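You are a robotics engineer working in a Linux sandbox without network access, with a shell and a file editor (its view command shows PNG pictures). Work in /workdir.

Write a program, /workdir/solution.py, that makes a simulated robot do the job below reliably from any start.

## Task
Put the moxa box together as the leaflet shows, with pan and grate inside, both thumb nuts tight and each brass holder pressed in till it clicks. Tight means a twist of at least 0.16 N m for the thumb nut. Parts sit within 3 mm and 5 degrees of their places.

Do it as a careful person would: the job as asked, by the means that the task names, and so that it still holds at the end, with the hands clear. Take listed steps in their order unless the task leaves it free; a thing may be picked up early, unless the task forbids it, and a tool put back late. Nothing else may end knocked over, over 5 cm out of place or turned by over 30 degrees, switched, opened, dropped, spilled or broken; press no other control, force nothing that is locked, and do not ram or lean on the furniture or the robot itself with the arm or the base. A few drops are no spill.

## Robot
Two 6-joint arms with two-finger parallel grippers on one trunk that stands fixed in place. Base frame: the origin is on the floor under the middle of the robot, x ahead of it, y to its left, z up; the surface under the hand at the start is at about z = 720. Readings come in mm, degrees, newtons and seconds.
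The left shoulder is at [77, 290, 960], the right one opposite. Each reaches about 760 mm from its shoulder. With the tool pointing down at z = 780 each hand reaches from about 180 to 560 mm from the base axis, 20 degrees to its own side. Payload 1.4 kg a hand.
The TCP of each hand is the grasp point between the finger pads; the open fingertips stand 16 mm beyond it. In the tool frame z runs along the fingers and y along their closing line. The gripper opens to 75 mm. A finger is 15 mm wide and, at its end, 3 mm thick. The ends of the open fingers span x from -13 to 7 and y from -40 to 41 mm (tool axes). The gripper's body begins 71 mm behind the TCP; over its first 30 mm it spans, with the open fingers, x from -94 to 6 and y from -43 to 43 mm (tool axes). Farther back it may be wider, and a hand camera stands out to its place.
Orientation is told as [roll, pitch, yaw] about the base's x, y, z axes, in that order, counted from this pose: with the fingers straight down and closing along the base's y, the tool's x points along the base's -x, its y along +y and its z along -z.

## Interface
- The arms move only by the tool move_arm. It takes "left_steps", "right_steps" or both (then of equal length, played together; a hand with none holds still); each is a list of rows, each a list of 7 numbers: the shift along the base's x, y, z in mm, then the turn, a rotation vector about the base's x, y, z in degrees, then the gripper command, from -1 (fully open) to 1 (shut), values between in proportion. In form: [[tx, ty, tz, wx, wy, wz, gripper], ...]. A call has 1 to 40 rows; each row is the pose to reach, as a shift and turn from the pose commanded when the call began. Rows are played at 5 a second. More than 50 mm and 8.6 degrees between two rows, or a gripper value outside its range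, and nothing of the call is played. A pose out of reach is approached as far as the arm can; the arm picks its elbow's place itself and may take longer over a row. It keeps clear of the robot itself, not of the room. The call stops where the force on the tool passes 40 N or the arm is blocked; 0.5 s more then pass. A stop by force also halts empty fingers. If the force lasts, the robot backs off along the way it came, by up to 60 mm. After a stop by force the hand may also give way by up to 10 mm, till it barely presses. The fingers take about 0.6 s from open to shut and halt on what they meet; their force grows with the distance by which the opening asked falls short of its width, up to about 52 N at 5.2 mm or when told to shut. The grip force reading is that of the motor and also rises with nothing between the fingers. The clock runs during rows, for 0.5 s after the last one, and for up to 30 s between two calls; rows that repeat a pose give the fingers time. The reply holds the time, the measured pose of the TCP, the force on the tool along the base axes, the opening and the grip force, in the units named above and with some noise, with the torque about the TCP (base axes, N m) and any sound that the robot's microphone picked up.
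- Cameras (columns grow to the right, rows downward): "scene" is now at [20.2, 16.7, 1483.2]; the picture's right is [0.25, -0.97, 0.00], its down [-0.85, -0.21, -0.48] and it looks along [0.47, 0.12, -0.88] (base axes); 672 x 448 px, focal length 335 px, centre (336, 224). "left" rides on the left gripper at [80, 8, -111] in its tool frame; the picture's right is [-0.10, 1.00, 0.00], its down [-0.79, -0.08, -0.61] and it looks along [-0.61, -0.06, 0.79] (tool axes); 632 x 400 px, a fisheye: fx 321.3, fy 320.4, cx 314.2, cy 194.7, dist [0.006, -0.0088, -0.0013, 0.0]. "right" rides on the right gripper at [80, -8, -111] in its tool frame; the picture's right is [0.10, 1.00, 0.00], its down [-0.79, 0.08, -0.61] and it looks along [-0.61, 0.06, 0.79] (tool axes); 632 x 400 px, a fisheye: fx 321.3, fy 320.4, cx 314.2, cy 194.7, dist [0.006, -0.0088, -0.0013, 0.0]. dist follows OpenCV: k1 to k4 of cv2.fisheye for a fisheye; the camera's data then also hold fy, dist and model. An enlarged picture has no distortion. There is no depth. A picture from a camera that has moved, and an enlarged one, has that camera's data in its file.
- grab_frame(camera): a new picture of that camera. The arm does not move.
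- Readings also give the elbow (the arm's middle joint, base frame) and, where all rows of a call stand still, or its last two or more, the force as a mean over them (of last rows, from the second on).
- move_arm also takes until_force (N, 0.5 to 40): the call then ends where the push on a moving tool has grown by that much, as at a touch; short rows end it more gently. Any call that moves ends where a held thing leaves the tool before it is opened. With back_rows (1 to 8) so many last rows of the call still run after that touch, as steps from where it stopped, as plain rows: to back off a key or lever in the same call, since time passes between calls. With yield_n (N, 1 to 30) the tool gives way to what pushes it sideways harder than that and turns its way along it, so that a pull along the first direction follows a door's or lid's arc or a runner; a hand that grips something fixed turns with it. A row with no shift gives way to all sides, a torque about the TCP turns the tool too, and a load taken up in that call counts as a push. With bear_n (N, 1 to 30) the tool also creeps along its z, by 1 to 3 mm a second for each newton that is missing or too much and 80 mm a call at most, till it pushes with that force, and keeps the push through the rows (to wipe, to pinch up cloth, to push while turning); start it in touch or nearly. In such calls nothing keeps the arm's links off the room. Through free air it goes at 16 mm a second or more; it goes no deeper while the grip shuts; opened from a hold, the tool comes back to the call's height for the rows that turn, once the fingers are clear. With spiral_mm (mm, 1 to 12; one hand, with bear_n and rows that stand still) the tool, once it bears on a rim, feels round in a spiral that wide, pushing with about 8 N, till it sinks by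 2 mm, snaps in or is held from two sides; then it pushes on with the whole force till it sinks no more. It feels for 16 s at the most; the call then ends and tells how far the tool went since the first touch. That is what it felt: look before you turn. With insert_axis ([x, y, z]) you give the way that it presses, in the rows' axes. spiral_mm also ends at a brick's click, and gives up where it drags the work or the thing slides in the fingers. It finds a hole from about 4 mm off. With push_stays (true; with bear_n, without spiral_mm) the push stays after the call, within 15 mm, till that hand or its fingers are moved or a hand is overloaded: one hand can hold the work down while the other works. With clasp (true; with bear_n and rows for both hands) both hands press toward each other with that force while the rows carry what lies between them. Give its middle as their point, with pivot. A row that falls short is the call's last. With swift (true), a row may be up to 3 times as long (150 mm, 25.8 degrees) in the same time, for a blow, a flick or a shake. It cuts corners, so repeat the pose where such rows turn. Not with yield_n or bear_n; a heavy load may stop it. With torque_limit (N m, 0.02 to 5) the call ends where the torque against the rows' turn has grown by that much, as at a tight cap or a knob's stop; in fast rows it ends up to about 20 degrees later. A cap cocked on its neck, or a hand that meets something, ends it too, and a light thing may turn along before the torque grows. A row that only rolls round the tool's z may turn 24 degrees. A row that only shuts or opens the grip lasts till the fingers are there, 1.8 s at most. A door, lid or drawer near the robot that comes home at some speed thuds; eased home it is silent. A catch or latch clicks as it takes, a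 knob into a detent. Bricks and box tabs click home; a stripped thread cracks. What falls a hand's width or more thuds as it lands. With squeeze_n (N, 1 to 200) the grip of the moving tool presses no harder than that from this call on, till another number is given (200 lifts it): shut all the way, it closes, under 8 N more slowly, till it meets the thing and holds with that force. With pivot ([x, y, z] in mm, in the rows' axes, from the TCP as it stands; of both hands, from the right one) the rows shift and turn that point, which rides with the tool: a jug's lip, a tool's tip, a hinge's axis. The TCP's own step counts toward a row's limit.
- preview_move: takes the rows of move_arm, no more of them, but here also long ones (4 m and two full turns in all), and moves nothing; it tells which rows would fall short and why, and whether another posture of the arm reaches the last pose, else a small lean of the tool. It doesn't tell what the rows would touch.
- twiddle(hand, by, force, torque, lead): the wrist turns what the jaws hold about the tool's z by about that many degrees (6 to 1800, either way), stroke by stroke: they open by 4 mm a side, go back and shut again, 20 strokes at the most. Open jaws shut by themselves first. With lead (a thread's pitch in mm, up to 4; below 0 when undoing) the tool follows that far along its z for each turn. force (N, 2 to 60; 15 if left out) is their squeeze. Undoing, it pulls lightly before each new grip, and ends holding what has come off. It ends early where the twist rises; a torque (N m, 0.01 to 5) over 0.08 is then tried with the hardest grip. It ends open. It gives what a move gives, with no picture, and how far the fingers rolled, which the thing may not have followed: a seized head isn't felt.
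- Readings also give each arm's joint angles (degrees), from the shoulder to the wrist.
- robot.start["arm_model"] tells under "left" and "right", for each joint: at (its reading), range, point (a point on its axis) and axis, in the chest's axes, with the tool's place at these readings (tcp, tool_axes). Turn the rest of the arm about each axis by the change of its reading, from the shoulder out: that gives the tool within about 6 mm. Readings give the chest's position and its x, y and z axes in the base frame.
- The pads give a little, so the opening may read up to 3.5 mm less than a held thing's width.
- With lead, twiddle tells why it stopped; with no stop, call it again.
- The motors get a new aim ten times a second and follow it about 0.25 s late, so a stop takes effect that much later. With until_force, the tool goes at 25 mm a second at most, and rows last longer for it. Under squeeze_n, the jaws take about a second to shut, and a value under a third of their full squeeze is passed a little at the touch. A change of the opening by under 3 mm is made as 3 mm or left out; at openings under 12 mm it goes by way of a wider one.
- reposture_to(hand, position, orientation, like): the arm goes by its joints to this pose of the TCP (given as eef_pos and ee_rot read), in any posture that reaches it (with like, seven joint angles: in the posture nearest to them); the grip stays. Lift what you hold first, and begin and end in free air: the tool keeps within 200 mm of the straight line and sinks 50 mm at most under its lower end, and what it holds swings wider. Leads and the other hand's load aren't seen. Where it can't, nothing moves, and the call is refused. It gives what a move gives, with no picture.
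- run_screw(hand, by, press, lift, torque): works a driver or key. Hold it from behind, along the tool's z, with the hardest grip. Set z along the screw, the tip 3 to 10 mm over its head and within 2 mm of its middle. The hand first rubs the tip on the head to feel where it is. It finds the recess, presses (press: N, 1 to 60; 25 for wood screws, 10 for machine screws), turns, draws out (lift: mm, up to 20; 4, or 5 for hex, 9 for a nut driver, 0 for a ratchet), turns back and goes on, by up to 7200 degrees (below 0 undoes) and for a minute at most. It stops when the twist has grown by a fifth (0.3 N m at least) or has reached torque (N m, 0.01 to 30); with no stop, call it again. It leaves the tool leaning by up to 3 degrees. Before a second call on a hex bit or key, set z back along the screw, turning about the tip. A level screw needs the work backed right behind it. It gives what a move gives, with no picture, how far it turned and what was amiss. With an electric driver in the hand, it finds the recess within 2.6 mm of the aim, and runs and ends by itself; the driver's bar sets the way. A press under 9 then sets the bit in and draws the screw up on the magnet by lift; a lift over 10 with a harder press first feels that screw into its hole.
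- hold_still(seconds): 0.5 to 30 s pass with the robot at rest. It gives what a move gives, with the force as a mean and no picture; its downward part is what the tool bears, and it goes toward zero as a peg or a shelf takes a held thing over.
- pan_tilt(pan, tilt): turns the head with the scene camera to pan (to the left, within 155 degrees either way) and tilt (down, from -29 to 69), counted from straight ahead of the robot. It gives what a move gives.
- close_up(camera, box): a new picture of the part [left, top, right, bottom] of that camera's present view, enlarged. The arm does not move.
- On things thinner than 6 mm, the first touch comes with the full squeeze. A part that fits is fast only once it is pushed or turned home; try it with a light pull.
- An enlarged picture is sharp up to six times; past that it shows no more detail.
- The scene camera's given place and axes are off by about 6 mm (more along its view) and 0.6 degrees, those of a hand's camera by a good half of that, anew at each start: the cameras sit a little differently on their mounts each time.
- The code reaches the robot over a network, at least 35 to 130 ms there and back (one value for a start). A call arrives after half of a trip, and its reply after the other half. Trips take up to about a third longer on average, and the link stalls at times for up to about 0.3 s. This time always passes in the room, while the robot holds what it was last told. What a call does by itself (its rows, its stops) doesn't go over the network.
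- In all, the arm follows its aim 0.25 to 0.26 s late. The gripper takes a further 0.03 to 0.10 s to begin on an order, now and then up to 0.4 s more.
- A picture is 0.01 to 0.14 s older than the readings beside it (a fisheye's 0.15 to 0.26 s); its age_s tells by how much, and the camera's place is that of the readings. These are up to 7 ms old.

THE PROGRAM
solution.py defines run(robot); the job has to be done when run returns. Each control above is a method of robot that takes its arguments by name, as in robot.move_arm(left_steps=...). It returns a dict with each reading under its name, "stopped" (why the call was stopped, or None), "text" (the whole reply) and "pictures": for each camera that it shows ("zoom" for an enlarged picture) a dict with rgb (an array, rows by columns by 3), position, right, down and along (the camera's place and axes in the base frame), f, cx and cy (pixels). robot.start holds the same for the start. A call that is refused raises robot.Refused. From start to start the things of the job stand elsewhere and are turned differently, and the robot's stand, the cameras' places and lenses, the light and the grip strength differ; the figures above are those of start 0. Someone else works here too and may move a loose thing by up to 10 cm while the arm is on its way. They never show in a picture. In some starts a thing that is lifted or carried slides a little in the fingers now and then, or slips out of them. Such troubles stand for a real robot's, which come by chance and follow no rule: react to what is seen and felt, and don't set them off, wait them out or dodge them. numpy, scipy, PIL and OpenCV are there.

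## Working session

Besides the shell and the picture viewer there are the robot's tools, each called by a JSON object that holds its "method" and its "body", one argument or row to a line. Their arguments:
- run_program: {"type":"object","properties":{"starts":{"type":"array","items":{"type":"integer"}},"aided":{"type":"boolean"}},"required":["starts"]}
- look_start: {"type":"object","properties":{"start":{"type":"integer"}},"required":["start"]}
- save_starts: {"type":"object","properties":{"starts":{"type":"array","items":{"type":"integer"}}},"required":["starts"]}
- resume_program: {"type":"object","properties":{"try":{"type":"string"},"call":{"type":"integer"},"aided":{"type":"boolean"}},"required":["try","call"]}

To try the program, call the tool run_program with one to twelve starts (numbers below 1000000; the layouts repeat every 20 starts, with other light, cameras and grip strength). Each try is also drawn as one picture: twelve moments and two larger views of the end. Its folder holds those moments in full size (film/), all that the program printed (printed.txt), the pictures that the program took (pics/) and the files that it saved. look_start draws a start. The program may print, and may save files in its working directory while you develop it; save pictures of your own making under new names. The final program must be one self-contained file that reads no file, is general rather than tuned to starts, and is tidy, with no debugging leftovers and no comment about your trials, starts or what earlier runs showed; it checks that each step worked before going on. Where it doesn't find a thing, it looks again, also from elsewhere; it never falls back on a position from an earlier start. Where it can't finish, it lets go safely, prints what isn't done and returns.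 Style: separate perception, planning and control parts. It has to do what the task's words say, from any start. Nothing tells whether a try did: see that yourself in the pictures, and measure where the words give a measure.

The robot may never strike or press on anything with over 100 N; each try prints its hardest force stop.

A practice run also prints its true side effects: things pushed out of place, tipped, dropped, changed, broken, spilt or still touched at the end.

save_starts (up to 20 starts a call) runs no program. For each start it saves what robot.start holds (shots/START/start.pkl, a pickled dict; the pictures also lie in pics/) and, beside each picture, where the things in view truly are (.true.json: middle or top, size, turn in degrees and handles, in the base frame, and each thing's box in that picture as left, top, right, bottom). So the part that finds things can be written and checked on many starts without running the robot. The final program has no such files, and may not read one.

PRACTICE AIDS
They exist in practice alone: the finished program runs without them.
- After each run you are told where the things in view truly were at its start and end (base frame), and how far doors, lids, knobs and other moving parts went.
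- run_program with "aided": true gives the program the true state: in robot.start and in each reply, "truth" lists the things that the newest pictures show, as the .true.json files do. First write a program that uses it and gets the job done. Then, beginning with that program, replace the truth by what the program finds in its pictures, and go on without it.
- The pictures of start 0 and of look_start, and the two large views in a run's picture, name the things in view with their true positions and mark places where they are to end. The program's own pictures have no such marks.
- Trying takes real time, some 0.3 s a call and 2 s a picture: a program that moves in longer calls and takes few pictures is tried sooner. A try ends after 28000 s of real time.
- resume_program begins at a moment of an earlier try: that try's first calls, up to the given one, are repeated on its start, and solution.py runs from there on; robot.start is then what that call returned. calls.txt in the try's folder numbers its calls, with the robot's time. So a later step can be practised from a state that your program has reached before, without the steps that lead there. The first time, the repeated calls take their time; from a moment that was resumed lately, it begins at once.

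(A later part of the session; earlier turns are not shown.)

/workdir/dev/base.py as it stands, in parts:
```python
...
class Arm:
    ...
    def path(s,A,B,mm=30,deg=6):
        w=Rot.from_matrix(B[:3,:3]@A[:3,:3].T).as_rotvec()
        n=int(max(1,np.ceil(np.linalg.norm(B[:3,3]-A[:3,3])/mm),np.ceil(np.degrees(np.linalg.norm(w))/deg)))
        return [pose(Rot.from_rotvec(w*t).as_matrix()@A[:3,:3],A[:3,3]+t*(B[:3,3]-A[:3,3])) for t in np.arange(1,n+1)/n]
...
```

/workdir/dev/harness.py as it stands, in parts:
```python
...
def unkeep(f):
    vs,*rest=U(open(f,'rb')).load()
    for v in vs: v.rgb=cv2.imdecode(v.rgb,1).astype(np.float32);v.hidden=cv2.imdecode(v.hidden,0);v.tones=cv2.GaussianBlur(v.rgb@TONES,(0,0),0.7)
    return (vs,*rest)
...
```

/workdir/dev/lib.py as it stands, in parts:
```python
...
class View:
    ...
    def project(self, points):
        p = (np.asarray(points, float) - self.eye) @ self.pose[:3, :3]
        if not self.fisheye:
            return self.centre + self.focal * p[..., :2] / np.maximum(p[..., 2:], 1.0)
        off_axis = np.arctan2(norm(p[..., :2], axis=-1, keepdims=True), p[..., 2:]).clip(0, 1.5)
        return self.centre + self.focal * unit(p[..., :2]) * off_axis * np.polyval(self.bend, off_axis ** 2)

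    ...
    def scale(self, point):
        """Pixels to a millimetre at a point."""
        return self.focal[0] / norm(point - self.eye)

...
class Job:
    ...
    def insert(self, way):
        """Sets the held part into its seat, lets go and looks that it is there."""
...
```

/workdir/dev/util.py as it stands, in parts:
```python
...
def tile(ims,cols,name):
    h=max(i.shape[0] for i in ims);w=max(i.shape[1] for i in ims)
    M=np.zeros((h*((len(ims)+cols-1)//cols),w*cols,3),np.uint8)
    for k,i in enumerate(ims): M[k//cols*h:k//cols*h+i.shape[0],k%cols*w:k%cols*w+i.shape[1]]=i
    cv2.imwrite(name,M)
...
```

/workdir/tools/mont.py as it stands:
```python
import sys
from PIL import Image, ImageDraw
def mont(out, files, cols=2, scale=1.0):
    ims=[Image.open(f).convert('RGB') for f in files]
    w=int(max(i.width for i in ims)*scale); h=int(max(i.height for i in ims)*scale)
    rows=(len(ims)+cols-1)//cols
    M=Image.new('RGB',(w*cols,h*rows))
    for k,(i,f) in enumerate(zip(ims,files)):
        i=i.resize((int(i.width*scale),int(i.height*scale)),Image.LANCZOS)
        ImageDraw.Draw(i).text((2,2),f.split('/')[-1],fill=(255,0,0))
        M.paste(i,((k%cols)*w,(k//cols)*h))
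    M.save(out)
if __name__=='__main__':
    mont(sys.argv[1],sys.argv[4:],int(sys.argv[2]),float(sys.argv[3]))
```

{"method": "run_program", "body": {
  "starts": [5,7,9,15],
  "aided": true
}}

```text
start 5: the program ran to its end; ended at 329 s after 228 calls; force stops 0; side effects: moxa nut2 is still touched; picture: runs/029_start5/film.png
truly, at the start (base frame, mm): ash pan middle [388.0, 340.0, 743.0], turned -90.0 degrees; ember grate middle [393.0, 500.0, 743.0], turned -90.0 degrees; moxa box lid middle [543.0, 400.0, 752.0], turned -90.0 degrees; moxa stick middle [478.0, -55.0, 779.0], turned -90.0 degrees; moxa stick middle [478.0, -118.0, 779.0], turned -90.0 degrees; moxa stick middle [478.0, -181.0, 779.0], turned -90.0 degrees; moxa stick middle [478.0, -244.0, 779.0], turned -90.0 degrees; thumb nut middle [358.0, 112.0, 743.0], turned 59.0 degrees; thumb nut middle [307.0, 172.0, 729.0], turned 169.0 degrees; brass holder middle [534.0, -2.0, 750.0], turned -143.0 degrees; brass holder middle [413.0, -185.0, 750.0], turned 102.0 degrees; brass holder middle [292.0, -103.0, 736.0], turned -165.0 degrees; brass holder middle [300.0, -281.0, 736.0], turned -2.0 degrees; moxa box work board middle [488.0, 150.0, 736.0], turned -90.0 degrees; moxa box middle [568.0, 150.0, 775.0], turned -90.0 degrees
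truly, at the end (base frame, mm): ash pan middle [388.0, 340.0, 743.0], turned -90.0 degrees; ember grate middle [393.0, 500.0, 743.0], turned -90.0 degrees; moxa box lid middle [568.0, 150.0, 812.0], turned -90.0 degrees; moxa stick middle [478.0, -55.0, 779.0], turned -90.0 degrees; moxa stick middle [478.0, -118.0, 779.0], turned -90.0 degrees; thumb nut middle [358.0, 112.0, 743.0], turned 59.0 degrees; thumb nut middle [548.0, 68.0, 837.0], turned -95.0 degrees; brass holder middle [534.0, -2.0, 750.0], turned -143.0 degrees; brass holder middle [292.0, -103.0, 736.0], turned -165.0 degrees; moxa box middle [568.0, 150.0, 775.0], turned -90.0 degrees; moxa box work board middle [488.0, 150.0, 736.0], turned -90.0 degrees; moxa box leaflet middle [898.0, 158.0, 853.0], turned -91.0 degrees

    ~~~~~~~~~~^^^^^^^^^^^^^^^^^^^^^^^^^^^^^^^^^^^^^^^^^^^^^^^^^^^^^^^^^^^^^^^^^^^^^^^^^^^
  File "/workdir/dev/harness.py", line 50, in g
    r=f(*a,**k);after(r,*a,**k);return r
  File "/workdir/dev/lib.py", line 1851, in settle
    error = step_between(self.tool, T, point)
                         ^^^^^^^^^
  File "/workdir/dev/lib.py", line 1769, in tool
    return self.model.tool(self.joints)
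           ~~~~~~~~~~~~~~~^^^^^^^^^^^^^
  File "/workdir/dev/lib.py", line 890, in tool
    T = moved(self.linkage.tool(q + self.bend(q, x)), x[self.BASE], self.linkage.base)
                                    ~~~~~~~~~^^^^^^
  File "/workdir/dev/lib.py", line 886, in bend
    return x[self.OFFSETS] + np.r_[0, x[self.SAG] * self.linkage.loads(q), 0]
                                                    ~~~~~~~~~~~~~~~~~~^^^
  File "/workdir/dev/lib.py", line 607, in loads
    points, axes, T = self.frames(q)
                      ~~~~~~~~~~~^^^
  File "/workdir/dev/lib.py", line 586, in frames
    swing = rot_z(q[0])
                  ~^^^
TypeError: 'NoneType' object is not subscriptable

start 7: the program ran to its end; ended at 1302 s after 855 calls; force stops 0; side effects: none; picture: runs/029_start7/film.png
truly, at the start (base frame, mm): ash pan middle [388.0, 340.0, 743.0], turned -90.0 degrees; ember grate middle [393.0, 500.0, 743.0], turned -90.0 degrees; moxa box lid middle [543.0, 400.0, 752.0], turned -90.0 degrees; moxa stick middle [478.0, -55.0, 779.0], turned -90.0 degrees; moxa stick middle [478.0, -118.0, 779.0], turned -90.0 degrees; moxa stick middle [478.0, -181.0, 779.0], turned -90.0 degrees; moxa stick middle [478.0, -244.0, 779.0], turned -90.0 degrees; thumb nut middle [434.0, 231.0, 743.0], turned 41.0 degrees; thumb nut middle [442.0, 137.0, 743.0], turned -157.0 degrees; brass holder middle [316.0, 12.0, 736.0], turned -19.0 degrees; brass holder middle [598.0, -147.0, 750.0], turned -51.0 degrees; brass holder middle [337.0, -56.0, 750.0], turned 37.0 degrees; brass holder middle [415.0, -242.0, 750.0], turned -62.0 degrees; moxa box work board middle [488.0, 150.0, 736.0], turned -90.0 degrees; moxa box middle [568.0, 150.0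, 775.0], turned -90.0 degrees
truly, at the end (base frame, mm): ash pan middle [388.0, 340.0, 743.0], turned -90.0 degrees; ember grate middle [393.0, 500.0, 743.0], turned -90.0 degrees; moxa box lid middle [567.0, 148.0, 812.0], turned -90.0 degrees; moxa stick middle [600.0, 109.0, 835.0], turned -74.0 degrees; moxa stick middle [537.0, -113.0, 743.0], turned -109.0 degrees; moxa stick middle [601.0, 188.0, 835.0], turned -9.0 degrees; moxa stick middle [611.0, 4.0, 743.0], turned 17.0 degrees; thumb nut middle [567.0, 71.0, 819.0], turned 56.0 degrees; brass holder middle [530.0, 109.0, 811.0], turned -28.0 degrees; brass holder middle [600.0, 188.0, 802.0], turned -12.0 degrees; brass holder middle [534.0, 188.0, 802.0], turned -8.0 degrees; brass holder middle [600.0, 108.0, 802.0], turned -66.0 degrees
moxa stick 0.66 [561.  54. 951.] None
[817 t1270] MISHAP forced drop
[827 t1281] still False moxa stick [548. -55. 742.] 0.0
[833 t1281] survey 5 []
[833 t1281] PLAN None
[833 t1281] MISHAP no moxa stick is found where a hand can take it
[838 t1281] survey 5 []
[838 t1281] PLAN None
[838 t1281] MISHAP no moxa stick is found where a hand can take it
[843 t1281] survey 5 []
[843 t1281] PLAN None
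[843 t1281] MISHAP no moxa stick is found where a hand can take it
[848 t1281] survey 5 []
[848 t1281] PLAN None
[848 t1281] MISHAP no moxa stick is found where a hand can take it
[853 t1281] survey 5 []
[853 t1281] PLAN None
[853 t1281] MISHAP no moxa stick is found where a hand can take it
[853 t1281] GAVE UP moxa stick
[854 t1281] TRUTH [(' stick', [600.0, 109.0, 835.0], 0), (' stick', [537.0, -113.0, 743.0], 90), (' stick', [601.0, 188.0, 835.0], 0), (' stick', [611.0, 4.0, 743.0], 90)]
[855 t1281] TRUTH [(' stick', [600.0, 109.0, 835.0], 0), (' stick', [537.0, -113.0, 743.0], 90), (' stick', [601.0, 188.0, 835.0], 0), (' stick', [611.0, 4.0, 743.0], 90)]
[855 t1281] RESULT [4, 8, 11, 12]

start 9: the program ran to its end; ended at 1173 s after 873 calls; force stops 0; side effects: none; picture: runs/029_start9/film.png
truly, at the start (base frame, mm): ash pan middle [388.0, 340.0, 743.0], turned -90.0 degrees; ember grate middle [393.0, 500.0, 743.0], turned -90.0 degrees; moxa box lid middle [543.0, 400.0, 752.0], turned -90.0 degrees; moxa stick middle [478.0, -55.0, 779.0], turned -90.0 degrees; moxa stick middle [478.0, -118.0, 779.0], turned -90.0 degrees; moxa stick middle [478.0, -181.0, 779.0], turned -90.0 degrees; moxa stick middle [478.0, -244.0, 779.0], turned -90.0 degrees; thumb nut middle [420.0, 239.0, 743.0], turned 2.0 degrees; thumb nut middle [443.0, 137.0, 743.0], turned 149.0 degrees; brass holder middle [383.0, -15.0, 750.0], turned 136.0 degrees; brass holder middle [455.0, 67.0, 750.0], turned 157.0 degrees; brass holder middle [341.0, -156.0, 750.0], turned 25.0 degrees; brass holder middle [426.0, -271.0, 750.0], turned -89.0 degrees
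truly, at the end (base frame, mm): ash pan middle [388.0, 340.0, 743.0], turned -90.0 degrees; ember grate middle [393.0, 500.0, 743.0], turned -90.0 degrees; moxa box lid middle [567.0, 150.0, 812.0], turned -90.0 degrees; moxa stick middle [618.0, -4.0, 743.0], turned 61.0 degrees; moxa stick middle [600.0, 111.0, 835.0], turned -72.0 degrees; moxa stick middle [563.0, 8.0, 779.0], turned -71.0 degrees; moxa stick middle [600.0, 190.0, 835.0], turned -5.0 degrees; thumb nut middle [567.0, 71.0, 819.0], turned -82.0 degrees; thumb nut middle [568.0, 229.0, 819.0], turned 118.0 degrees; brass holder middle [534.0, 110.0, 802.0], turned -140.0 degrees; brass holder middle [533.0, 190.0, 802.0], turned 160.0 degrees; brass holder middle [600.0, 110.0, 802.0], turned 82.0 degrees; brass holder middle [599.0, 190.0, 802.0], turned -69.0 degrees
137] GAVE UP moxa stick
[806 t1137] TRUTH [(' stick', [618.0, -4.0, 743.0], 90), (' stick', [600.0, 111.0, 835.0], 0), (' stick', [563.0, 8.0, 779.0], 0), (' stick', [600.0, 190.0, 835.0], 0)]
[817 t1137] survey 3 []
[817 t1137] PLAN None
[817 t1137] MISHAP no moxa stick is found where a hand can take it
[828 t1137] survey 3 []
[828 t1137] PLAN None
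[828 t1137] MISHAP no moxa stick is found where a hand can take it
[839 t1137] survey 3 []
[839 t1137] PLAN None
[839 t1137] MISHAP no moxa stick is found where a hand can take it
[850 t1137] survey 3 []
[850 t1137] PLAN None
[850 t1137] MISHAP no moxa stick is found where a hand can take it
[861 t1137] survey 3 []
[861 t1137] PLAN None
[861 t1137] MISHAP no moxa stick is found where a hand can take it
[872 t1137] survey 3 []
[872 t1137] PLAN None
[872 t1137] MISHAP no moxa stick is found where a hand can take it
[872 t1137] GAVE UP moxa stick
[873 t1137] TRUTH [(' stick', [618.0, -4.0, 743.0], 90), (' stick', [600.0, 111.0, 835.0], 0), (' stick', [563.0, 8.0, 779.0], 0), (' stick', [600.0, 190.0, 835.0], 0)]
[873 t1137] RESULT [11, 12]

start 15: the program ran to its end; ended at 1967 s after 1301 calls; force stops 0; side effects: none; picture: runs/029_start15/film.png
truly, at the start (base frame, mm): ash pan middle [388.0, 340.0, 743.0], turned -90.0 degrees; ember grate middle [393.0, 500.0, 743.0], turned -90.0 degrees; moxa box lid middle [543.0, 400.0, 752.0], turned -90.0 degrees; moxa stick middle [478.0, -55.0, 779.0], turned -90.0 degrees; moxa stick middle [478.0, -118.0, 779.0], turned -90.0 degrees; moxa stick middle [478.0, -181.0, 779.0], turned -90.0 degrees; moxa stick middle [478.0, -244.0, 779.0], turned -90.0 degrees; thumb nut middle [431.0, 185.0, 743.0], turned 76.0 degrees; thumb nut middle [331.0, 204.0, 743.0], turned 55.0 degrees; brass holder middle [344.0, 62.0, 750.0], turned 38.0 degrees; brass holder middle [530.0, -215.0, 750.0], turned -68.0 degrees; brass holder middle [552.0, 12.0, 750.0], turned -85.0 degrees; brass holder middle [362.0, -253.0, 750.0], turned 155.0 degrees; moxa box work board middle [488.0, 150.0, 736.0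], turned -90.0 degrees; moxa box middle [568.0, 150.0, 775.0], turned -90.0 degrees
truly, at the end (base frame, mm): ash pan middle [388.0, 340.0, 743.0], turned -90.0 degrees; ember grate middle [393.0, 500.0, 743.0], turned -90.0 degrees; moxa box lid middle [567.0, 150.0, 812.0], turned -90.0 degrees; moxa stick middle [600.0, 110.0, 835.0], turned -77.0 degrees; moxa stick middle [396.0, -112.0, 743.0], turned -56.0 degrees; moxa stick middle [601.0, 190.0, 835.0], turned -10.0 degrees; moxa stick middle [534.0, 190.0, 835.0], turned -43.0 degrees; thumb nut middle [560.0, 215.0, 813.0], turned 85.0 degrees; thumb nut middle [553.0, 69.0, 813.0], turned 23.0 degrees; brass holder middle [535.0, 112.0, 812.0], turned 48.0 degrees; brass holder middle [600.0, 190.0, 802.0], turned -22.0 degrees; brass holder middle [600.0, 110.0, 802.0], turned -133.0 degrees; brass holder middle [534.0, 190.0, 802.0], turned 114.0 degrees

[1278 t1920] find moxa stick OK m0.77 n229 moved [-0.1  0.   0.1] [-0. -0. -0.] err[1.4 0.9 0.3] tilt 179.8/0 yaw 89.4/-69.0
[1281 t1931] settle [ 0.3  1.  -0.4] [-0.2  0.  -0. ] lag [ 0.2  0.2  0.2 -0.2 -0.4 -0.1]
[1287 t1943] pose True rest [ 0.2 -0.9  0.2] [ 0.06  0.04 -0.19]
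[1287 t1943] held moxa stick OK m0.75 n70 moved [1.6 0.  3.2] [-0.2  0.  -1. ] err[1.9 0.7 0.6] tilt 179.8/1 yaw -245.3/-43.0
[1288 t1943] held moxa stick OK m0.81 n136 moved [-0.6  0.   0.6] [ 0.1 -0.4 -0.1] err[1.3 0.7 1.2] tilt 179.3/1 yaw -245.4/-43.0
[1291 t1953] settle [-0.7 -0.4 -1.8] [-0.4  0.1  0.2] lag [ 0.2  0.2  0.4 -0.4 -0.3 -0.1]
[1294 t1958] lower short -1.1 [-0.6  0.1]
[1298 t1963] pose True rest [ 0.4 -0.5  0.1] [ 0.08  0.09 -0.12]
[1299 t1963] seated moxa stick OK m0.82 n160 moved [-0.2  0.3 -1. ] [ 0.   0.5 -0. ] err[1.  0.2 0. ] tilt 0.5/0 yaw -89.7/-43.0
[1300 t1967] FILLED moxa stick
[1301 t1967] TRUTH [(' stick', [600.0, 110.0, 835.0], 0), (' stick', [396.0, -112.0, 743.0], 90), (' stick', [601.0, 190.0, 835.0], 0), (' stick', [534.0, 190.0, 835.0], 0)]
[1301 t1967] RESULT [4, 8, 12]
```

```bash
cd /workdir; cat > dev/story.sh <<'E'
#!/bin/bash
# story.sh RUNDIR FROM TO : plans, drops, mishaps, with repeats folded
awk -F'[][ ]' -v a=${2:-0} -v b=${3:-99999} '$2>=a && $2<=b' /workdir/runs/$1/printed.txt | grep -E "MISHAP|DROPPED|TRUTH|GAVE|FAIL|CRASH|press False|PLAN [lr]|FILLED|find " | grep -v "forced drop" | sed -E 's/ moved \[[^]]*\] \[[^]]*\]//; s/ yaw.*//; s/ +/ /g' | awk '{k=$0; sub(/^\[[0-9]+ t[0-9]+\] /,"",k); if (k!=p) print; p=k}' | cut -c1-${W:-150}
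E
bash dev/story.sh 029_start5; tail -4 runs/029_start5/calls.log | cut -c1-220; echo; bash dev/story.sh 029_start7
```

```text
[54 t40] PLAN l lid [540. 393.] t0 g0.0 pick az0 ln25 c0.0+0.3 -> seat az0 ln25 c0.0+0.5 bend53
[56 t48] find lid FAIL m0.05 n271 err[-19. -61.2 -0.2] tilt 1.0/0
[56 t48] MISHAP the lid isn't where it was
[71 t57] PLAN l lid [558. 457.] t0 g0.0 pick az-0 ln25 c0.0+0.3 -> seat az0 ln25 c0.0+0.5 bend53
[73 t66] find lid OK m0.90 n281 err[0.8 1.1 0.1] tilt 0.2/0
[89 t102] FILLED lid
[100 t102] PLAN l mb nut [304. 164.] t2 g0.7 pick az44 ln27 c0.3+0.8 -> seat az-30 ln25 c0.0+0.4 bend39
[103 t113] find thumb nut OK m0.68 n80 err[ 1.2 0.8 -1. ] tilt 0.7/0
[110 t129] DROPPED thumb nut 0.38 [341. 140. 871.] None
[127 t139] PLAN l mb nut [247. 146.] t2 g0.7 pick az-116 ln28 c0.4+0.2 -> seat az15 ln30 c0.2+0.4 bend40
[130 t151] find thumb nut OK m0.77 n77 err[-1.2 -2.5 0.3] tilt 1.8/180
[192 t263] MISHAP a pose is out of the left arm's reach
[217 t295] PLAN r mb nut [246. 146.] t2 g0.8 pick az147 ln40 c0.4+0.3 -> seat az30 ln40 c0.3+0.4 bend41
[220 t308] find thumb nut OK m0.74 n87 err[-1.8 2.4 -0.2] tilt 2.1/180
[228 t328] CRASH Traceback (most recent call last):
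    swing = rot_z(q[0])
                  ~^^^
TypeError: 'NoneType' object is not subscriptable


[51 t38] PLAN l lid [535. 399.] t0 g0.0 pick az0 ln25 c0.0+0.3 -> seat az0 ln25 c0.0+0.5 bend54
[53 t45] find lid FAIL m0.05 n256 err[-39.7 -61.1 -3.4] tilt 0.4/0
[53 t45] MISHAP the lid isn't where it was
[69 t54] PLAN l lid [569. 465.] t0 g0.0 pick az-2 ln25 c0.0+0.3 -> seat az0 ln25 c0.0+0.5 bend54
[71 t63] find lid OK m0.90 n275 err[0.3 0.7 0.2] tilt 0.2/0
[88 t100] FILLED lid
[98 t100] PLAN l mb nut [426. 229.] t1 g0.7 pick az-9 ln26 c0.0+0.2 -> seat az-30 ln25 c0.0+0.4 bend40
[101 t110] find thumb nut OK m0.83 n78 err[-0.7 0.2 0.1] tilt 0.6/0
[108 t125] DROPPED thumb nut 0.41 [442. 219. 879.] None
[124 t135] PLAN l mb nut [442. 219.] t1 g0.7 pick az-1 ln31 c0.0+0.2 -> seat az15 ln30 c0.2+0.4 bend40
[127 t145] find thumb nut OK m0.79 n82 err[-0.5 -0.1 0.4] tilt 0.6/0
[145 t182] FILLED thumb nut
[155 t182] PLAN l mb nut [434. 135.] t2 g0.7 pick az-24 ln27 c0.0+0.2 -> seat az-15 ln25 c0.0+0.4 bend63
[158 t193] find thumb nut OK m0.79 n78 err[ 0.6 -0.2 -0.5] tilt 0.8/0
[165 t208] DROPPED thumb nut 0.61 [518. 188. 848.] None
[200 t256] PLAN r mb nut [ 446. -263.] t97 g0.9 pick az-15 ln40 c0.0+2.7 -> board az90 ln40 c3.8+0.6 bend56
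[203 t272] find thumb nut FAIL m0.22 n82 err[-111.5 -337.5 -73.5] tilt 4.4/0
[203 t272] MISHAP the thumb nut isn't where it was
[237 t319] PLAN l mb nut [516. 106.] t1 g0.7 pick az-24 ln24 c0.0+0.2 -> seat az30 ln25 c0.1+0.4 bend56
[240 t325] find thumb nut OK m0.67 n46 err[-37.5 41.5 -16.1] tilt 2.9/0
[240 t325] MISHAP the thumb nut lies otherwise than it seemed
[254 t336] MISHAP no thumb nut is found where a hand can take it
[274 t336] GAVE UP thumb nut
[275 t336] TRUTH [('mb nut', [568.0, 71.0, 819.0], 0)]
[285 t336] PLAN l holder [ 408. -244.] t0 g0.3 pick az-63 ln50 c0.0+0.2 -> seat az-30 ln50 c0.0+1.0 bend79
[288 t409] find brass holder OK m0.81 n141 err[-0.1 -0. 0.5] tilt 0.3/0
[296 t428] DROPPED brass holder 0.74 [577. 15. 869.] None
[312 t440] PLAN r holder [577. 15.] t1 g0.3 pick az71 ln49 c0.1+0.2 -> seat az45 ln50 c0.1+1.0 bend36
[315 t452] find brass holder OK m0.73 n149 err[ 0.8 -0.3 0.1] tilt 0.1/0
[336 t501] FILLED brass holder
[345 t501] PLAN r holder [ 592. -149.] t0 g0.0 pick az60 ln25 c0.1+0.3 -> board az30 ln25 c0.2+0.5 bend84
[348 t518] find brass holder OK m0.88 n137 err[ 0.7 -0.4 0.2] tilt 0.4/0
[391 t586] PLAN l holder [308. 9.] t1 g0.2 pick az-28 ln25 c0.0+0.2 -> seat az-15 ln25 c0.0+1.0 bend44
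[394 t592] find brass holder OK m0.74 n131 err[-0.1 0. 0.2] tilt 0.1/0
[401 t609] DROPPED brass holder 0.68 [531. 107. 874.] None
[416 t620] PLAN l holder [390. 28.] t1 g0.3 pick az-38 ln30 c0.0+0.2 -> seat az30 ln30 c0.1+1.0 bend43
[419 t632] find brass holder OK m0.85 n137 err[-0.8 0.8 0.6] tilt 0.1/0
[439 t674] FILLED brass holder
[467 t711] PLAN l holder [329. -59.] t1 g0.2 pick az-47 ln25 c0.0+0.2 -> seat az-15 ln25 c0.0+1.0 bend73
[470 t720] find brass holder OK m0.83 n133 err[-0.7 0. 0.3] tilt 0.1/0
[478 t739] DROPPED brass holder 0.48 [407. 3. 910.] None
[490 t751] PLAN l holder [416. 29.] t81 g0.3 pick az88 ln-31 c1.8+0.2 -> seat az15 ln50 c0.1+1.0 bend100
[493 t759] find brass holder OK m0.91 n116 err[-0.3 0.2 -0.1] tilt 81.5/81
[513 t804] FILLED brass holder
[538 t839] PLAN l holder [512. 111.] t83 g0.5 pick az13 ln-47 c0.2+0.8 -> seat az-30 ln65 c0.0+1.1 bend113
[541 t844] find brass holder FAIL m0.34 n112 err[-2. -0.4 14. ] tilt 87.0/38
[541 t844] MISHAP the brass holder isn't where it was
[575 t894] PLAN r holder [509. 93.] t177 g0.5 pick az52 ln67 c0.0+0.4 -> board az90 ln-34 c3.6+0.5 bend89
[578 t908] find brass holder FAIL m0.19 n210 err[-11.3 -10.2 9. ] tilt 174.4/38
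[578 t908] MISHAP the brass holder isn't where it was
[619 t964] MISHAP no brass holder is found where a hand can take it
[644 t998] PLAN l holder [505. 123.] t1 g0.2 pick az-17 ln19 c0.0+0.2 -> seat az-30 ln20 c0.0+1.1 bend53
[647 t1007] find brass holder FAIL m0.35 n124 err[-11.6 3.9 5.8] tilt 2.8/38
[647 t1007] MISHAP the brass holder isn't where it was
[689 t1062] MISHAP no brass holder is found where a hand can take it
[725 t1107] GAVE UP brass holder
[726 t1107] TRUTH [('holder', [530.0, 109.0, 811.0], 38), ('holder', [600.0, 188.0, 802.0], 0), ('holder', [534.0, 188.0, 802.0], 0), ('holder', [600.
[731 t1107] PLAN l stick [471. -57.] t0 g0.1 pick az-35 ln35 c0.0+0.3 -> seat az-15 ln35 c0.0+0.5 bend50
[734 t1115] find moxa stick OK m0.80 n197 err[0.2 0.3 0.5] tilt 0.2/0
[741 t1133] DROPPED moxa stick 0.82 [592. 109. 910.] None
[750 t1148] FILLED moxa stick
[755 t1148] PLAN l stick [ 471. -120.] t0 g0.1 pick az-41 ln35 c0.0+0.3 -> seat az-15 ln35 c0.0+0.5 bend61
[758 t1156] find moxa stick OK m0.79 n202 err[0.4 0.1 0.3] tilt 0.2/0
[765 t1174] DROPPED moxa stick 0.41 [490. -49. 960.] None
[778 t1186] PLAN l stick [ 471. -183.] t0 g0.2 pick az-53 ln45 c0.0+0.3 -> seat az30 ln45 c0.2+0.5 bend62
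[781 t1195] find moxa stick OK m0.76 n170 err[-0. 0.5 0.6] tilt 0.2/0
[802 t1242] FILLED moxa stick
[807 t1242] PLAN l stick [ 471. -246.] t0 g0.4 pick az-59 ln55 c0.0+0.3 -> seat az-15 ln55 c0.0+0.5 bend109
[810 t1251] find moxa stick OK m0.66 n155 err[-1.1 -0.2 0.8] tilt 0.1/0
[817 t1270] DROPPED moxa stick 0.66 [561. 54. 951.] None
[833 t1281] MISHAP no moxa stick is found where a hand can take it
[853 t1281] GAVE UP moxa stick
[854 t1281] TRUTH [(' stick', [600.0, 109.0, 835.0], 0), (' stick', [537.0, -113.0, 743.0], 90), (' stick', [601.0, 188.0, 835.0], 0), (' stick', [611
```

```bash
cd /workdir; W=140 bash dev/story.sh 029_start9 | grep -vE "find .* OK|FILLED"; echo; W=140 bash dev/story.sh 029_start15 | grep -vE "find .* OK|FILLED"
```

```text
[54 t36] PLAN l lid [541. 398.] t0 g0.0 pick az-0 ln25 c0.0+0.3 -> seat az-0 ln25 c0.0+0.5 bend56
[83 t77] PLAN l mb nut [418. 236.] t1 g0.7 pick az-9 ln26 c0.0+0.3 -> seat az-15 ln25 c0.0+0.4 bend42
[86 t87] find thumb nut FAIL m0.00 n78 err[76.5 21. 0.2] tilt 0.0/0
[86 t87] MISHAP the thumb nut isn't where it was
[102 t96] PLAN l mb nut [348. 216.] t2 g0.7 pick az22 ln27 c0.1+0.3 -> seat az-15 ln25 c0.0+0.4 bend42
[112 t120] DROPPED thumb nut 0.08 [348. 217. 799.] None
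[129 t130] PLAN l mb nut [347. 216.] t2 g0.7 pick az24 ln27 c0.1+0.3 -> seat az-60 ln25 c0.3+0.4 bend34
[160 t175] PLAN l mb nut [441. 134.] t1 g0.7 pick az-10 ln26 c0.0+0.3 -> seat az-0 ln25 c0.0+0.4 bend65
[170 t199] DROPPED thumb nut 0.13 [439. 134. 805.] None
[187 t210] PLAN l mb nut [439. 134.] t1 g0.7 pick az-12 ln26 c0.0+0.3 -> seat az-45 ln25 c0.1+0.4 bend59
[219 t256] PLAN l holder [453. 64.] t0 g0.3 pick az-21 ln30 c0.0+0.2 -> seat az-30 ln30 c0.0+1.0 bend47
[229 t283] DROPPED brass holder 0.23 [451. 64. 853.] None
[246 t294] PLAN l holder [ 338. -159.] t1 g0.3 pick az-53 ln35 c0.0+0.2 -> seat az15 ln35 c0.1+1.0 bend48
[283 t354] PLAN l holder [ 424. -274.] t0 g0.3 pick az-65 ln50 c0.2+0.2 -> seat az-45 ln50 c0.1+1.0 bend80
[293 t383] DROPPED brass holder 0.5 [559. -88. 869.] None
[309 t395] PLAN r holder [432. 84.] t82 g0.3 pick az126 ln-34 c0.4+0.7 -> board az60 ln41 c0.6+0.4 bend99
[338 t449] PLAN r holder [562. -60.] t82 g0.7 pick az97 ln-15 c0.3+0.7 -> board az-60 ln-1 c3.5+0.4 bend107
[368 t501] PLAN r holder [ 369. -242.] t81 g0.2 pick az-61 ln-41 c0.1+0.3 -> board az60 ln40 c0.6+0.4 bend79
[398 t550] PLAN l holder [429. 117.] t0 g0.2 pick az-26 ln25 c0.0+0.2 -> seat az0 ln25 c0.0+1.0 bend47
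[449 t636] PLAN l holder [397. 54.] t1 g0.2 pick az-31 ln26 c0.0+0.2 -> seat az-15 ln25 c0.0+1.0 bend75
[460 t663] DROPPED brass holder 0.47 [441. 87. 852.] None
[475 t674] PLAN l holder [440. 88.] t0 g0.2 pick az-28 ln10 c0.0+0.2 -> seat az30 ln10 c0.1+1.0 bend45
[523 t755] PLAN l holder [381. -18.] t1 g0.2 pick az-36 ln21 c0.0+0.2 -> seat az-15 ln20 c0.0+1.0 bend56
[534 t783] DROPPED brass holder 0.72 [492. 61. 849.] None
[547 t794] PLAN l holder [469. 114.] t82 g0.9 pick az-7 ln52 c0.0+0.3 -> board az-120 ln-30 c0.5+0.4 bend51
[591 t881] PLAN r holder [395. 26.] t1 g0.3 pick az41 ln50 c0.0+0.2 -> seat az45 ln50 c0.0+1.0 bend66
[634 t956] PLAN l stick [476. -58.] t0 g0.1 pick az-40 ln35 c0.0+0.3 -> seat az-15 ln35 c0.0+0.5 bend53
[644 t981] DROPPED moxa stick 0.76 [588. 87. 908.] None
[649 t986] seated moxa stick FAIL m0.03 n147 err[-14.3 111.9 93. ] tilt 2.7/90
[652 t988] seated moxa stick FAIL m0.00 n107 err[-16.8 113.6 93.2] tilt 0.3/90
[662 t993] PLAN r stick [ 476. -121.] t0 g0.4 pick az27 ln55 c0.0+0.3 -> seat az45 ln55 c0.0+0.5 bend47
[690 t1041] PLAN l stick [ 476. -184.] t0 g0.2 pick az-55 ln45 c0.0+0.3 -> seat az-15 ln45 c0.0+0.5 bend79
[703 t1074] DROPPED moxa stick 0.57 [561. 4. 968.] None
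[718 t1086] PLAN l stick [ 476. -247.] t0 g0.4 pick az-56 ln55 c0.0+0.3 -> seat az30 ln55 c0.2+0.5 bend75
[750 t1137] MISHAP no moxa stick is found where a hand can take it
[805 t1137] GAVE UP moxa stick
[806 t1137] TRUTH [(' stick', [618.0, -4.0, 743.0], 90), (' stick', [600.0, 111.0, 835.0], 0), (' stick', [563.0, 8.0, 779.0], 0), (' stick'
[817 t1137] MISHAP no moxa stick is found where a hand can take it
[872 t1137] GAVE UP moxa stick
[873 t1137] TRUTH [(' stick', [618.0, -4.0, 743.0], 90), (' stick', [600.0, 111.0, 835.0], 0), (' stick', [563.0, 8.0, 779.0], 0), (' stick'

[49 t35] PLAN l lid [522. 399.] t0 g0.0 pick az1 ln25 c0.0+0.3 -> seat az1 ln25 c0.0+0.5 bend58
[75 t78] PLAN l mb nut [311. 200.] t1 g0.7 pick az33 ln26 c0.2+0.2 -> seat az-14 ln25 c0.0+0.4 bend44
[85 t99] DROPPED thumb nut 0.26 [306. 199. 846.] None
[98 t109] PLAN r mb nut [254. 203.] t2 g0.8 pick az89 ln41 c0.0+0.3 -> seat az46 ln40 c0.3+0.4 bend42
[144 t193] MISHAP a pose is out of the right arm's reach
[165 t222] PLAN l mb nut [255. 203.] t2 g0.7 pick az67 ln26 c0.5+0.3 -> seat az-59 ln25 c0.1+0.4 bend37
[264 t395] MISHAP the thumb nut doesn't go in
[285 t424] PLAN r mb nut [254. 203.] t2 g0.8 pick az91 ln46 c0.0+0.3 -> seat az1 ln45 c0.6+0.4 bend35
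[306 t467] seated thumb nut FAIL m0.23 n75 err[9.5 1. 2.8] tilt 3.4/180
[309 t470] seated thumb nut FAIL m0.26 n69 err[11.9 1.2 -0.2] tilt 9.6/180
[328 t474] PLAN l mb nut [412. 182.] t1 g0.7 pick az-15 ln26 c0.0+0.3 -> seat az1 ln25 c0.0+0.4 bend67
[338 t499] DROPPED thumb nut 0.73 [501. 205. 878.] None
[372 t542] PLAN r mb nut [ 331. -268.] t69 g1.0 pick az-102 ln-28 c0.4+1.5 -> seat az46 ln65 c1.3+0.6 bend29
[375 t558] MISHAP the thumb nut lies otherwise than it seemed
[386 t568] MISHAP no thumb nut is found where a hand can take it
[407 t568] GAVE UP thumb nut
[408 t568] TRUTH [('mb nut', [521.0, 207.0, 813.0], 0), ('mb nut', [553.0, 68.0, 813.0], 180)]
[415 t568] PLAN l holder [326. 58.] t0 g0.3 pick az-38 ln30 c0.0+0.2 -> seat az-29 ln30 c0.0+1.0 bend49
[425 t650] DROPPED brass holder 0.28 [324. 61. 863.] None
[441 t661] PLAN r holder [535. 10.] t1 g0.3 pick az94 ln49 c0.3+0.2 -> seat az46 ln50 c0.1+1.0 bend35
[482 t730] PLAN l holder [ 347. -257.] t0 g0.3 pick az-99 ln50 c0.1+0.4 -> seat az-14 ln50 c0.0+1.0 bend90
[492 t757] DROPPED brass holder 0.21 [ 363. -241. 868.] None
[510 t770] PLAN r holder [ 515. -217.] t0 g0.1 pick az7 ln15 c0.0+0.3 -> board az60 ln15 c0.2+0.5 bend59
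[542 t826] PLAN l holder [413. 27.] t0 g0.2 pick az-40 ln25 c0.0+0.2 -> seat az16 ln25 c0.1+1.0 bend45
[648 t1018] MISHAP the brass holder doesn't go in
[673 t1049] PLAN l holder [410. 29.] t1 g0.2 pick az-38 ln25 c0.0+0.2 -> seat az-44 ln25 c0.1+1.0 bend43
[706 t1103] PLAN r holder [ 351. -212.] t82 g0.2 pick az141 ln-42 c0.5+0.3 -> board az60 ln40 c0.2+0.4 bend96
[735 t1152] PLAN l holder [412. 27.] t0 g0.2 pick az-21 ln10 c0.0+0.2 -> seat az-44 ln10 c0.0+1.0 bend48
[747 t1184] DROPPED brass holder 0.25 [409. 27. 833.] None
[763 t1195] PLAN l holder [410. 29.] t1 g0.3 pick az-33 ln50 c0.0+0.2 -> seat az-44 ln50 c0.2+1.5 bend101
[895 t1422] PLAN l holder [323. 61.] t0 g0.2 pick az-31 ln25 c0.0+0.2 -> seat az-14 ln25 c0.0+1.0 bend67
[905 t1446] DROPPED brass holder 0.91 [519. 106. 851.] None
[910 t1450] seated brass holder FAIL m0.24 n105 err[ 0.4 0.6 -9.7] tilt 7.5/19
[913 t1453] seated brass holder FAIL m0.15 n102 err[ 2. -0.6 -8.8] tilt 4.2/19
[958 t1508] MISHAP no brass holder is found where a hand can take it
[1124 t1687] GAVE UP brass holder
[1125 t1687] TRUTH [('holder', [535.0, 112.0, 812.0], 19), ('holder', [600.0, 190.0, 802.0], 0), ('holder', [600.0, 110.0, 802.0], 0), ('hol
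[1133 t1687] PLAN l stick [462. -57.] t0 g0.1 pick az-34 ln30 c0.0+0.3 -> seat az-14 ln30 c0.0+0.5 bend42
[1143 t1712] DROPPED moxa stick 0.28 [460. -56. 903.] None
[1157 t1724] PLAN r stick [462. -57.] t0 g0.4 pick az25 ln55 c0.0+0.3 -> seat az46 ln55 c0.0+0.5 bend43
[1186 t1771] PLAN l stick [ 462. -120.] t0 g0.1 pick az-46 ln30 c0.1+0.3 -> seat az-14 ln30 c0.0+0.5 bend54
[1198 t1804] DROPPED moxa stick 0.26 [428. -86. 950.] None
[1215 t1815] PLAN l stick [ 463. -184.] t0 g0.2 pick az-50 ln45 c0.0+0.3 -> seat az31 ln45 c0.1+0.5 bend65
[1246 t1868] PLAN l stick [ 463. -247.] t0 g0.4 pick az-51 ln55 c0.0+0.3 -> seat az-14 ln55 c0.0+0.5 bend111
[1256 t1896] DROPPED moxa stick 0.63 [549. 18. 954.] None
[1275 t1908] PLAN l stick [550. 18.] t180 g0.1 pick az-11 ln30 c0.0+0.3 -> seat az16 ln30 c0.1+0.5 bend75
[1301 t1967] TRUTH [(' stick', [600.0, 110.0, 835.0], 0), (' stick', [396.0, -112.0, 743.0], 90), (' stick', [601.0, 190.0, 835.0], 0), (' s
```

```bash
cd /workdir; awk -F'[][ ]' '$2>=542 && $2<=600' runs/029_start15/printed.txt | grep -v pose | sed -E 's/ yaw.*//; s/ +/ /g' | cut -c1-150 | head -48; ls runs/029_start15/ov | awk -F_ '$1>=552 && $1<=562' ; ls runs/029_start15/ov | awk -F_ '$1>=98 && $1<=116'
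```

```text
[542 t826] survey 10 ['lder[323. 61.]t0:0.64', ' nut[501. 206.]t1:0.52']
[542 t826] PLAN l holder [413. 27.] t0 g0.2 pick az-40 ln25 c0.0+0.2 -> seat az16 ln25 c0.1+1.0 bend45
[545 t838] find brass holder OK m0.81 n131 moved [-0. -0. 0.] [-0. 0. -0.] err[-0.3 -0.5 0.1] tilt 0.1/0
[546 t843] settle [0.6 0.4 0.2] [-0.5 0.4 0.2] lag [ 0.1 0.3 0.1 -0.2 -0.2 -0.1]
[551 t852] held brass holder OK m0.65 n48 moved [-0.7 -0.5 -0.8] [-0.4 0.4 0.4] err[1.5 0.4 0.4] tilt 0.5/0
[552 t852] held brass holder OK m0.80 n122 moved [-0.7 0. 0.6] [ 0.4 -0.1 -0. ] err[0.8 0.5 1. ] tilt 0.1/0
[554 t859] settle [0.4 0.1 1.1] [-0.1 -0.2 0. ] lag [ 0.2 0.3 0.2 -0.1 -0.3 -0.2]
[556 t862] lower short 12.2 [-1.3 0.6]
[558 t864] held brass holder OK m0.65 n49 moved [ 0.3 -0.1 -0.5] [-0.3 0.2 -0. ] err[ 1.6 0.5 -1.1] tilt 0.6/0
[559 t864] held brass holder OK m0.80 n123 moved [-0.4 0. 0.5] [ 0.3 -0.3 -0. ] err[ 1.2 0.6 -0.6] tilt 0.3/0
[559 t864] missed [ 0.6 -0.3] next [-1. 0.5]
[561 t871] settle [-0.3 -0. -0. ] [-0.1 0.3 0.2] lag [ 0.2 0.3 0.2 -0. -0.2 -0.1]
[563 t875] lower short 11.5 [-0.9 -0.3]
[565 t877] held brass holder OK m0.65 n50 moved [ 0.2 -0.1 -0.5] [-0.5 0.7 0.1] err[1.1 0.3 0.2] tilt 0.9/0
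[566 t877] held brass holder OK m0.78 n123 moved [-0.3 0.1 0.4] [ 0.4 -0.1 -0. ] err[0.8 0.4 0.6] tilt 0.6/0
[566 t877] missed [-1.1 1.3] next [-0.5 -1.5]
[567 t880] settle [-0.1 0.4 -0.3] [-0.1 0.2 -0.1] lag [ 0.1 0.3 0.1 -0.2 -0.2 -0.1]
[568 t882] lower short 16.4 [-1.8 0.6]
[570 t884] held brass holder OK m0.64 n50 moved [ 0.2 -0.1 -0.4] [-0.2 0.2 -0. ] err[2.2 0.2 0.1] tilt 0.6/0
[571 t884] held brass holder OK m0.76 n122 moved [-0.3 0. 0.5] [ 0.2 -0.2 -0. ] err[1.9 0.2 0.5] tilt 0.5/0
[571 t884] missed [ 0.2 -2. ] next [1. 1.]
[572 t888] settle [-0.8 0.2 0.3] [-0.2 0.1 0.1] lag [ 0.1 0.3 0.1 -0.2 -0.2 -0.1]
[574 t891] lower short 11.6 [-1.5 0.5]
[576 t893] held brass holder OK m0.62 n50 moved [ 0.4 -0.1 -0.5] [-0.5 -0.1 -0. ] err[1.2 0.2 0.2] tilt 0.6/1
[577 t893] held brass holder OK m0.77 n123 moved [-0.4 0.1 0.5] [ 0.5 -0.2 0. ] err[0.8 0.3 0.7] tilt 0.5/1
[577 t893] missed [1.3 0.8] next [-2. -0.5]
[579 t900] settle [-0.4 0.5 -1.3] [ 0. 0.4 -0. ] lag [ 0.2 0.4 0.1 -0. -0.3 -0.2]
[580 t902] lower short 16.6 [ 0.2 -0. ]
[582 t904] held brass holder OK m0.62 n50 moved [ 0.3 -0.1 -0.5] [-0.4 0.2 0. ] err[ 1.9 0.6 -0.3] tilt 0.6/0
[583 t904] held brass holder OK m0.75 n122 moved [-0.4 0.1 0.5] [ 0.5 -0.2 -0. ] err[1.5 0.7 0.2] tilt 0.3/0
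[583 t904] missed [-3.7 -0.2] next [ 2. -1.]
[584 t907] settle [-0. 0.9 0.7] [-0.1 0.4 0. ] lag [ 0.1 0.3 0.1 -0.2 -0.2 -0.1]
[585 t909] lower short 15.6 [-0.9 0.9]
[587 t911] held brass holder OK m0.63 n50 moved [ 0.4 -0. -0.5] [-0.3 0.2 -0. ] err[ 1.8 0.3 -0.1] tilt 0.1/1
[588 t911] held brass holder OK m0.78 n122 moved [-0.5 0. 0.5] [ 0.3 -0.2 -0. ] err[1.4 0.3 0.4] tilt 0.4/1
[588 t911] missed [ 2.3 -1.6] next [0. 2.]
[590 t918] settle [-0.2 0.8 0.7] [-0.1 0.2 -0.1] lag [ 0.2 0.3 0.1 -0.2 -0.3 -0.1]
[591 t920] lower short 13.2 [-1.6 0.9]
[593 t922] held brass holder OK m0.63 n46 moved [-1.1 -0.5 -0.6] [-0.2 -0.2 0.3] err[ 1.6 -0.3 -0.3] tilt 0.3/0
[594 t922] held brass holder OK m0.75 n120 moved [-0.4 0. 0.5] [ 0.3 -0.3 -0. ] err[ 1.1 -0.3 0.2] tilt 0.2/0
[594 t922] missed [0.8 1.4] next [-1.5 -1.5]
[596 t928] settle [-0.6 0.7 -0.9] [-0.1 0.3 0.1] lag [ 0.2 0.4 0. -0. -0.2 -0.1]
[598 t932] lower short 12.4 [-1.6 0.1]
[600 t934] held brass holder OK m0.62 n46 moved [ 0.4 -0.1 -0.5] [-0.5 0.6 0.1] err[ 2.2 -0.1 -0.4] tilt 0.5/0
0552_74_held.jpg
0558_75_held.jpg
0559_76_held.jpg
0101_6_find.jpg
0107_7_held.jpg
0108_8_held.jpg
0114_9_held.jpg
0115_10_held.jpg
```

```bash
cd /workdir; cat > dev/raw.py <<'E'
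import sys,glob; sys.path.insert(0,'/workdir/dev')
import harness as H
from util import *
# raw.py OUT COLS SIZE_MM files... : crops round the body, without overlay
out,cols,mm=sys.argv[1],int(sys.argv[2]),float(sys.argv[3]);ims=[]
for f in sys.argv[4:]:
    views,body,*_=H.unkeep(f);v=views[0];c=v.project(body.middle);s=v.scale(body.middle)*mm
    M=np.array([[300/s,0,150-c[0]*300/s],[0,300/s,150-c[1]*300/s]]);im=cv2.warpAffine(v.rgb[:,:,::-1],M,(300,300),flags=cv2.INTER_CUBIC)
    im=(255*(im.clip(0,255)/255)**0.6).astype(np.uint8);cv2.putText(im,f.split('/')[1][4:]+' '+f.split('/')[-1][:4],(2,12),0,.45,(0,0,255));ims.append(im)
tile(ims,cols,out)
E
ls runs/029_start15/fits | awk -F_ '$1>=78 && $1<=116 || $1>=165&& $1<=172|| $1>=285&& $1<=292'; ls runs/029_start5/fits | awk -F_ '$1>=100 && $1<=140 || $1>=217'
```

```text
0078_5_find.pkl
0101_6_find.pkl
0107_7_held.pkl
0108_8_held.pkl
0114_9_held.pkl
0115_10_held.pkl
0168_21_find.pkl
0288_54_find.pkl
0103_6_find.pkl
0130_7_find.pkl
0136_8_held.pkl
0137_9_held.pkl
0220_30_find.pkl
0226_31_held.pkl
0227_32_held.pkl
```

```bash
cd /workdir; a=runs/029_start15/fits; b=runs/029_start5/fits; python3 dev/raw.py v/nuts.png 4 45 $a/0078_5_find.pkl $a/0101_6_find.pkl $a/0168_21_find.pkl $a/0108_8_held.pkl $b/0103_6_find.pkl $b/0130_7_find.pkl $b/0220_30_find.pkl $b/0137_9_held.pkl
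```

```text
(no output)
```

View /workdir/v/nuts.png

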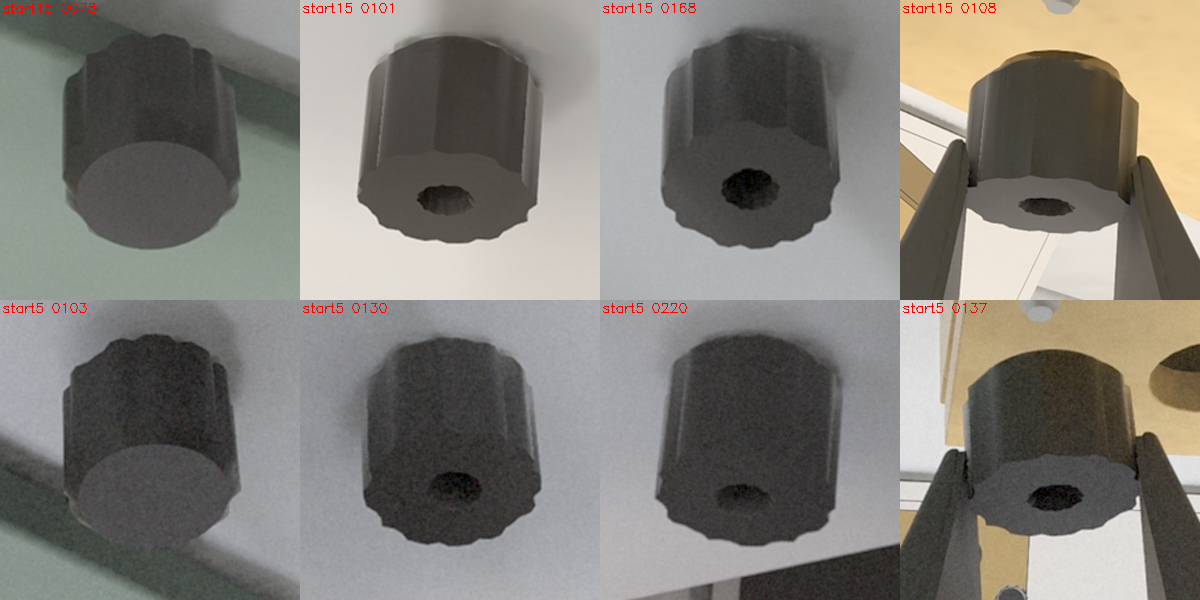

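```bash
cd /workdir; python3 tools/mont.py v/m.png 3 0.6 runs/029_start15/ov/0375_*find.jpg runs/029_start7/ov/0203_*find.jpg runs/029_start7/ov/0240_*find.jpg runs/029_start7/ov/0541_*find.jpg runs/029_start7/ov/0647_*find.jpg runs/029_start15/ov/0910_*.jpg; grep -h -E "find (thumb|brass|moxa|pan|grate|lid)" runs/02[5679]*/printed.txt | sed -E 's/.*find ([a-z ]+) (OK|FAIL) m([0-9.]+) n([0-9]+).*err\[ *([-0-9.]+) +([-0-9.]+).*/\1|\3|\5|\6/' | awk -F'|' '{ok=($3*$3+$4*$4<36)?"true":"false"; k=$1" "ok; v[k]=v[k]" "$2} END{for(k in v){n=split(v[k],a," "); asort(a); printf "%s n=%d low:",k,n; for(i=1;i<=6&&i<=n;i++) printf " %s",a[i]; printf " high: %s %s\n",a[n-1],a[n]}}' 2>/dev/null || echo noawk; grep -E "survey" runs/029_start15/printed.txt | sed -n 8,14p | cut -c1-200
```

```text
brass holder false n=3 low: 0.00 0.19 0.35 high: 0.19 0.35
thumb nut false n=5 low: 0.00 0.00 0.06 0.22 0.67 high: 0.22 0.67
lid false n=2 low: 0.05 0.05 high: 0.05 0.05
moxa stick true n=94 low: 0.63 0.66 0.71 0.72 0.73 0.75 high: 0.93 0.93
lid true n=25 low: 0.87 0.87 0.88 0.88 0.89 0.89 high: 0.91 0.91
pan false n=1 low: 0.05 high:  0.05
brass holder true n=134 low: 0.34 0.62 0.64 0.67 0.70 0.73 high: 0.93 0.95
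thumb nut true n=70 low: 0.56 0.65 0.66 0.66 0.68 0.70 high: 0.96 0.98
pan true n=21 low: 0.72 0.76 0.76 0.77 0.78 0.78 high: 0.97 0.98
grate true n=21 low: 0.79 0.80 0.83 0.83 0.86 0.88 high: 0.94 0.95
[328 t474] survey 11 []
[354 t509] survey 11 [' nut[ 331. -268.]t69:0.57']
[386 t568] survey 11 []
[393 t568] survey 11 []
[400 t568] survey 11 []
[407 t568] survey 11 []
[415 t568] survey 11 []
```

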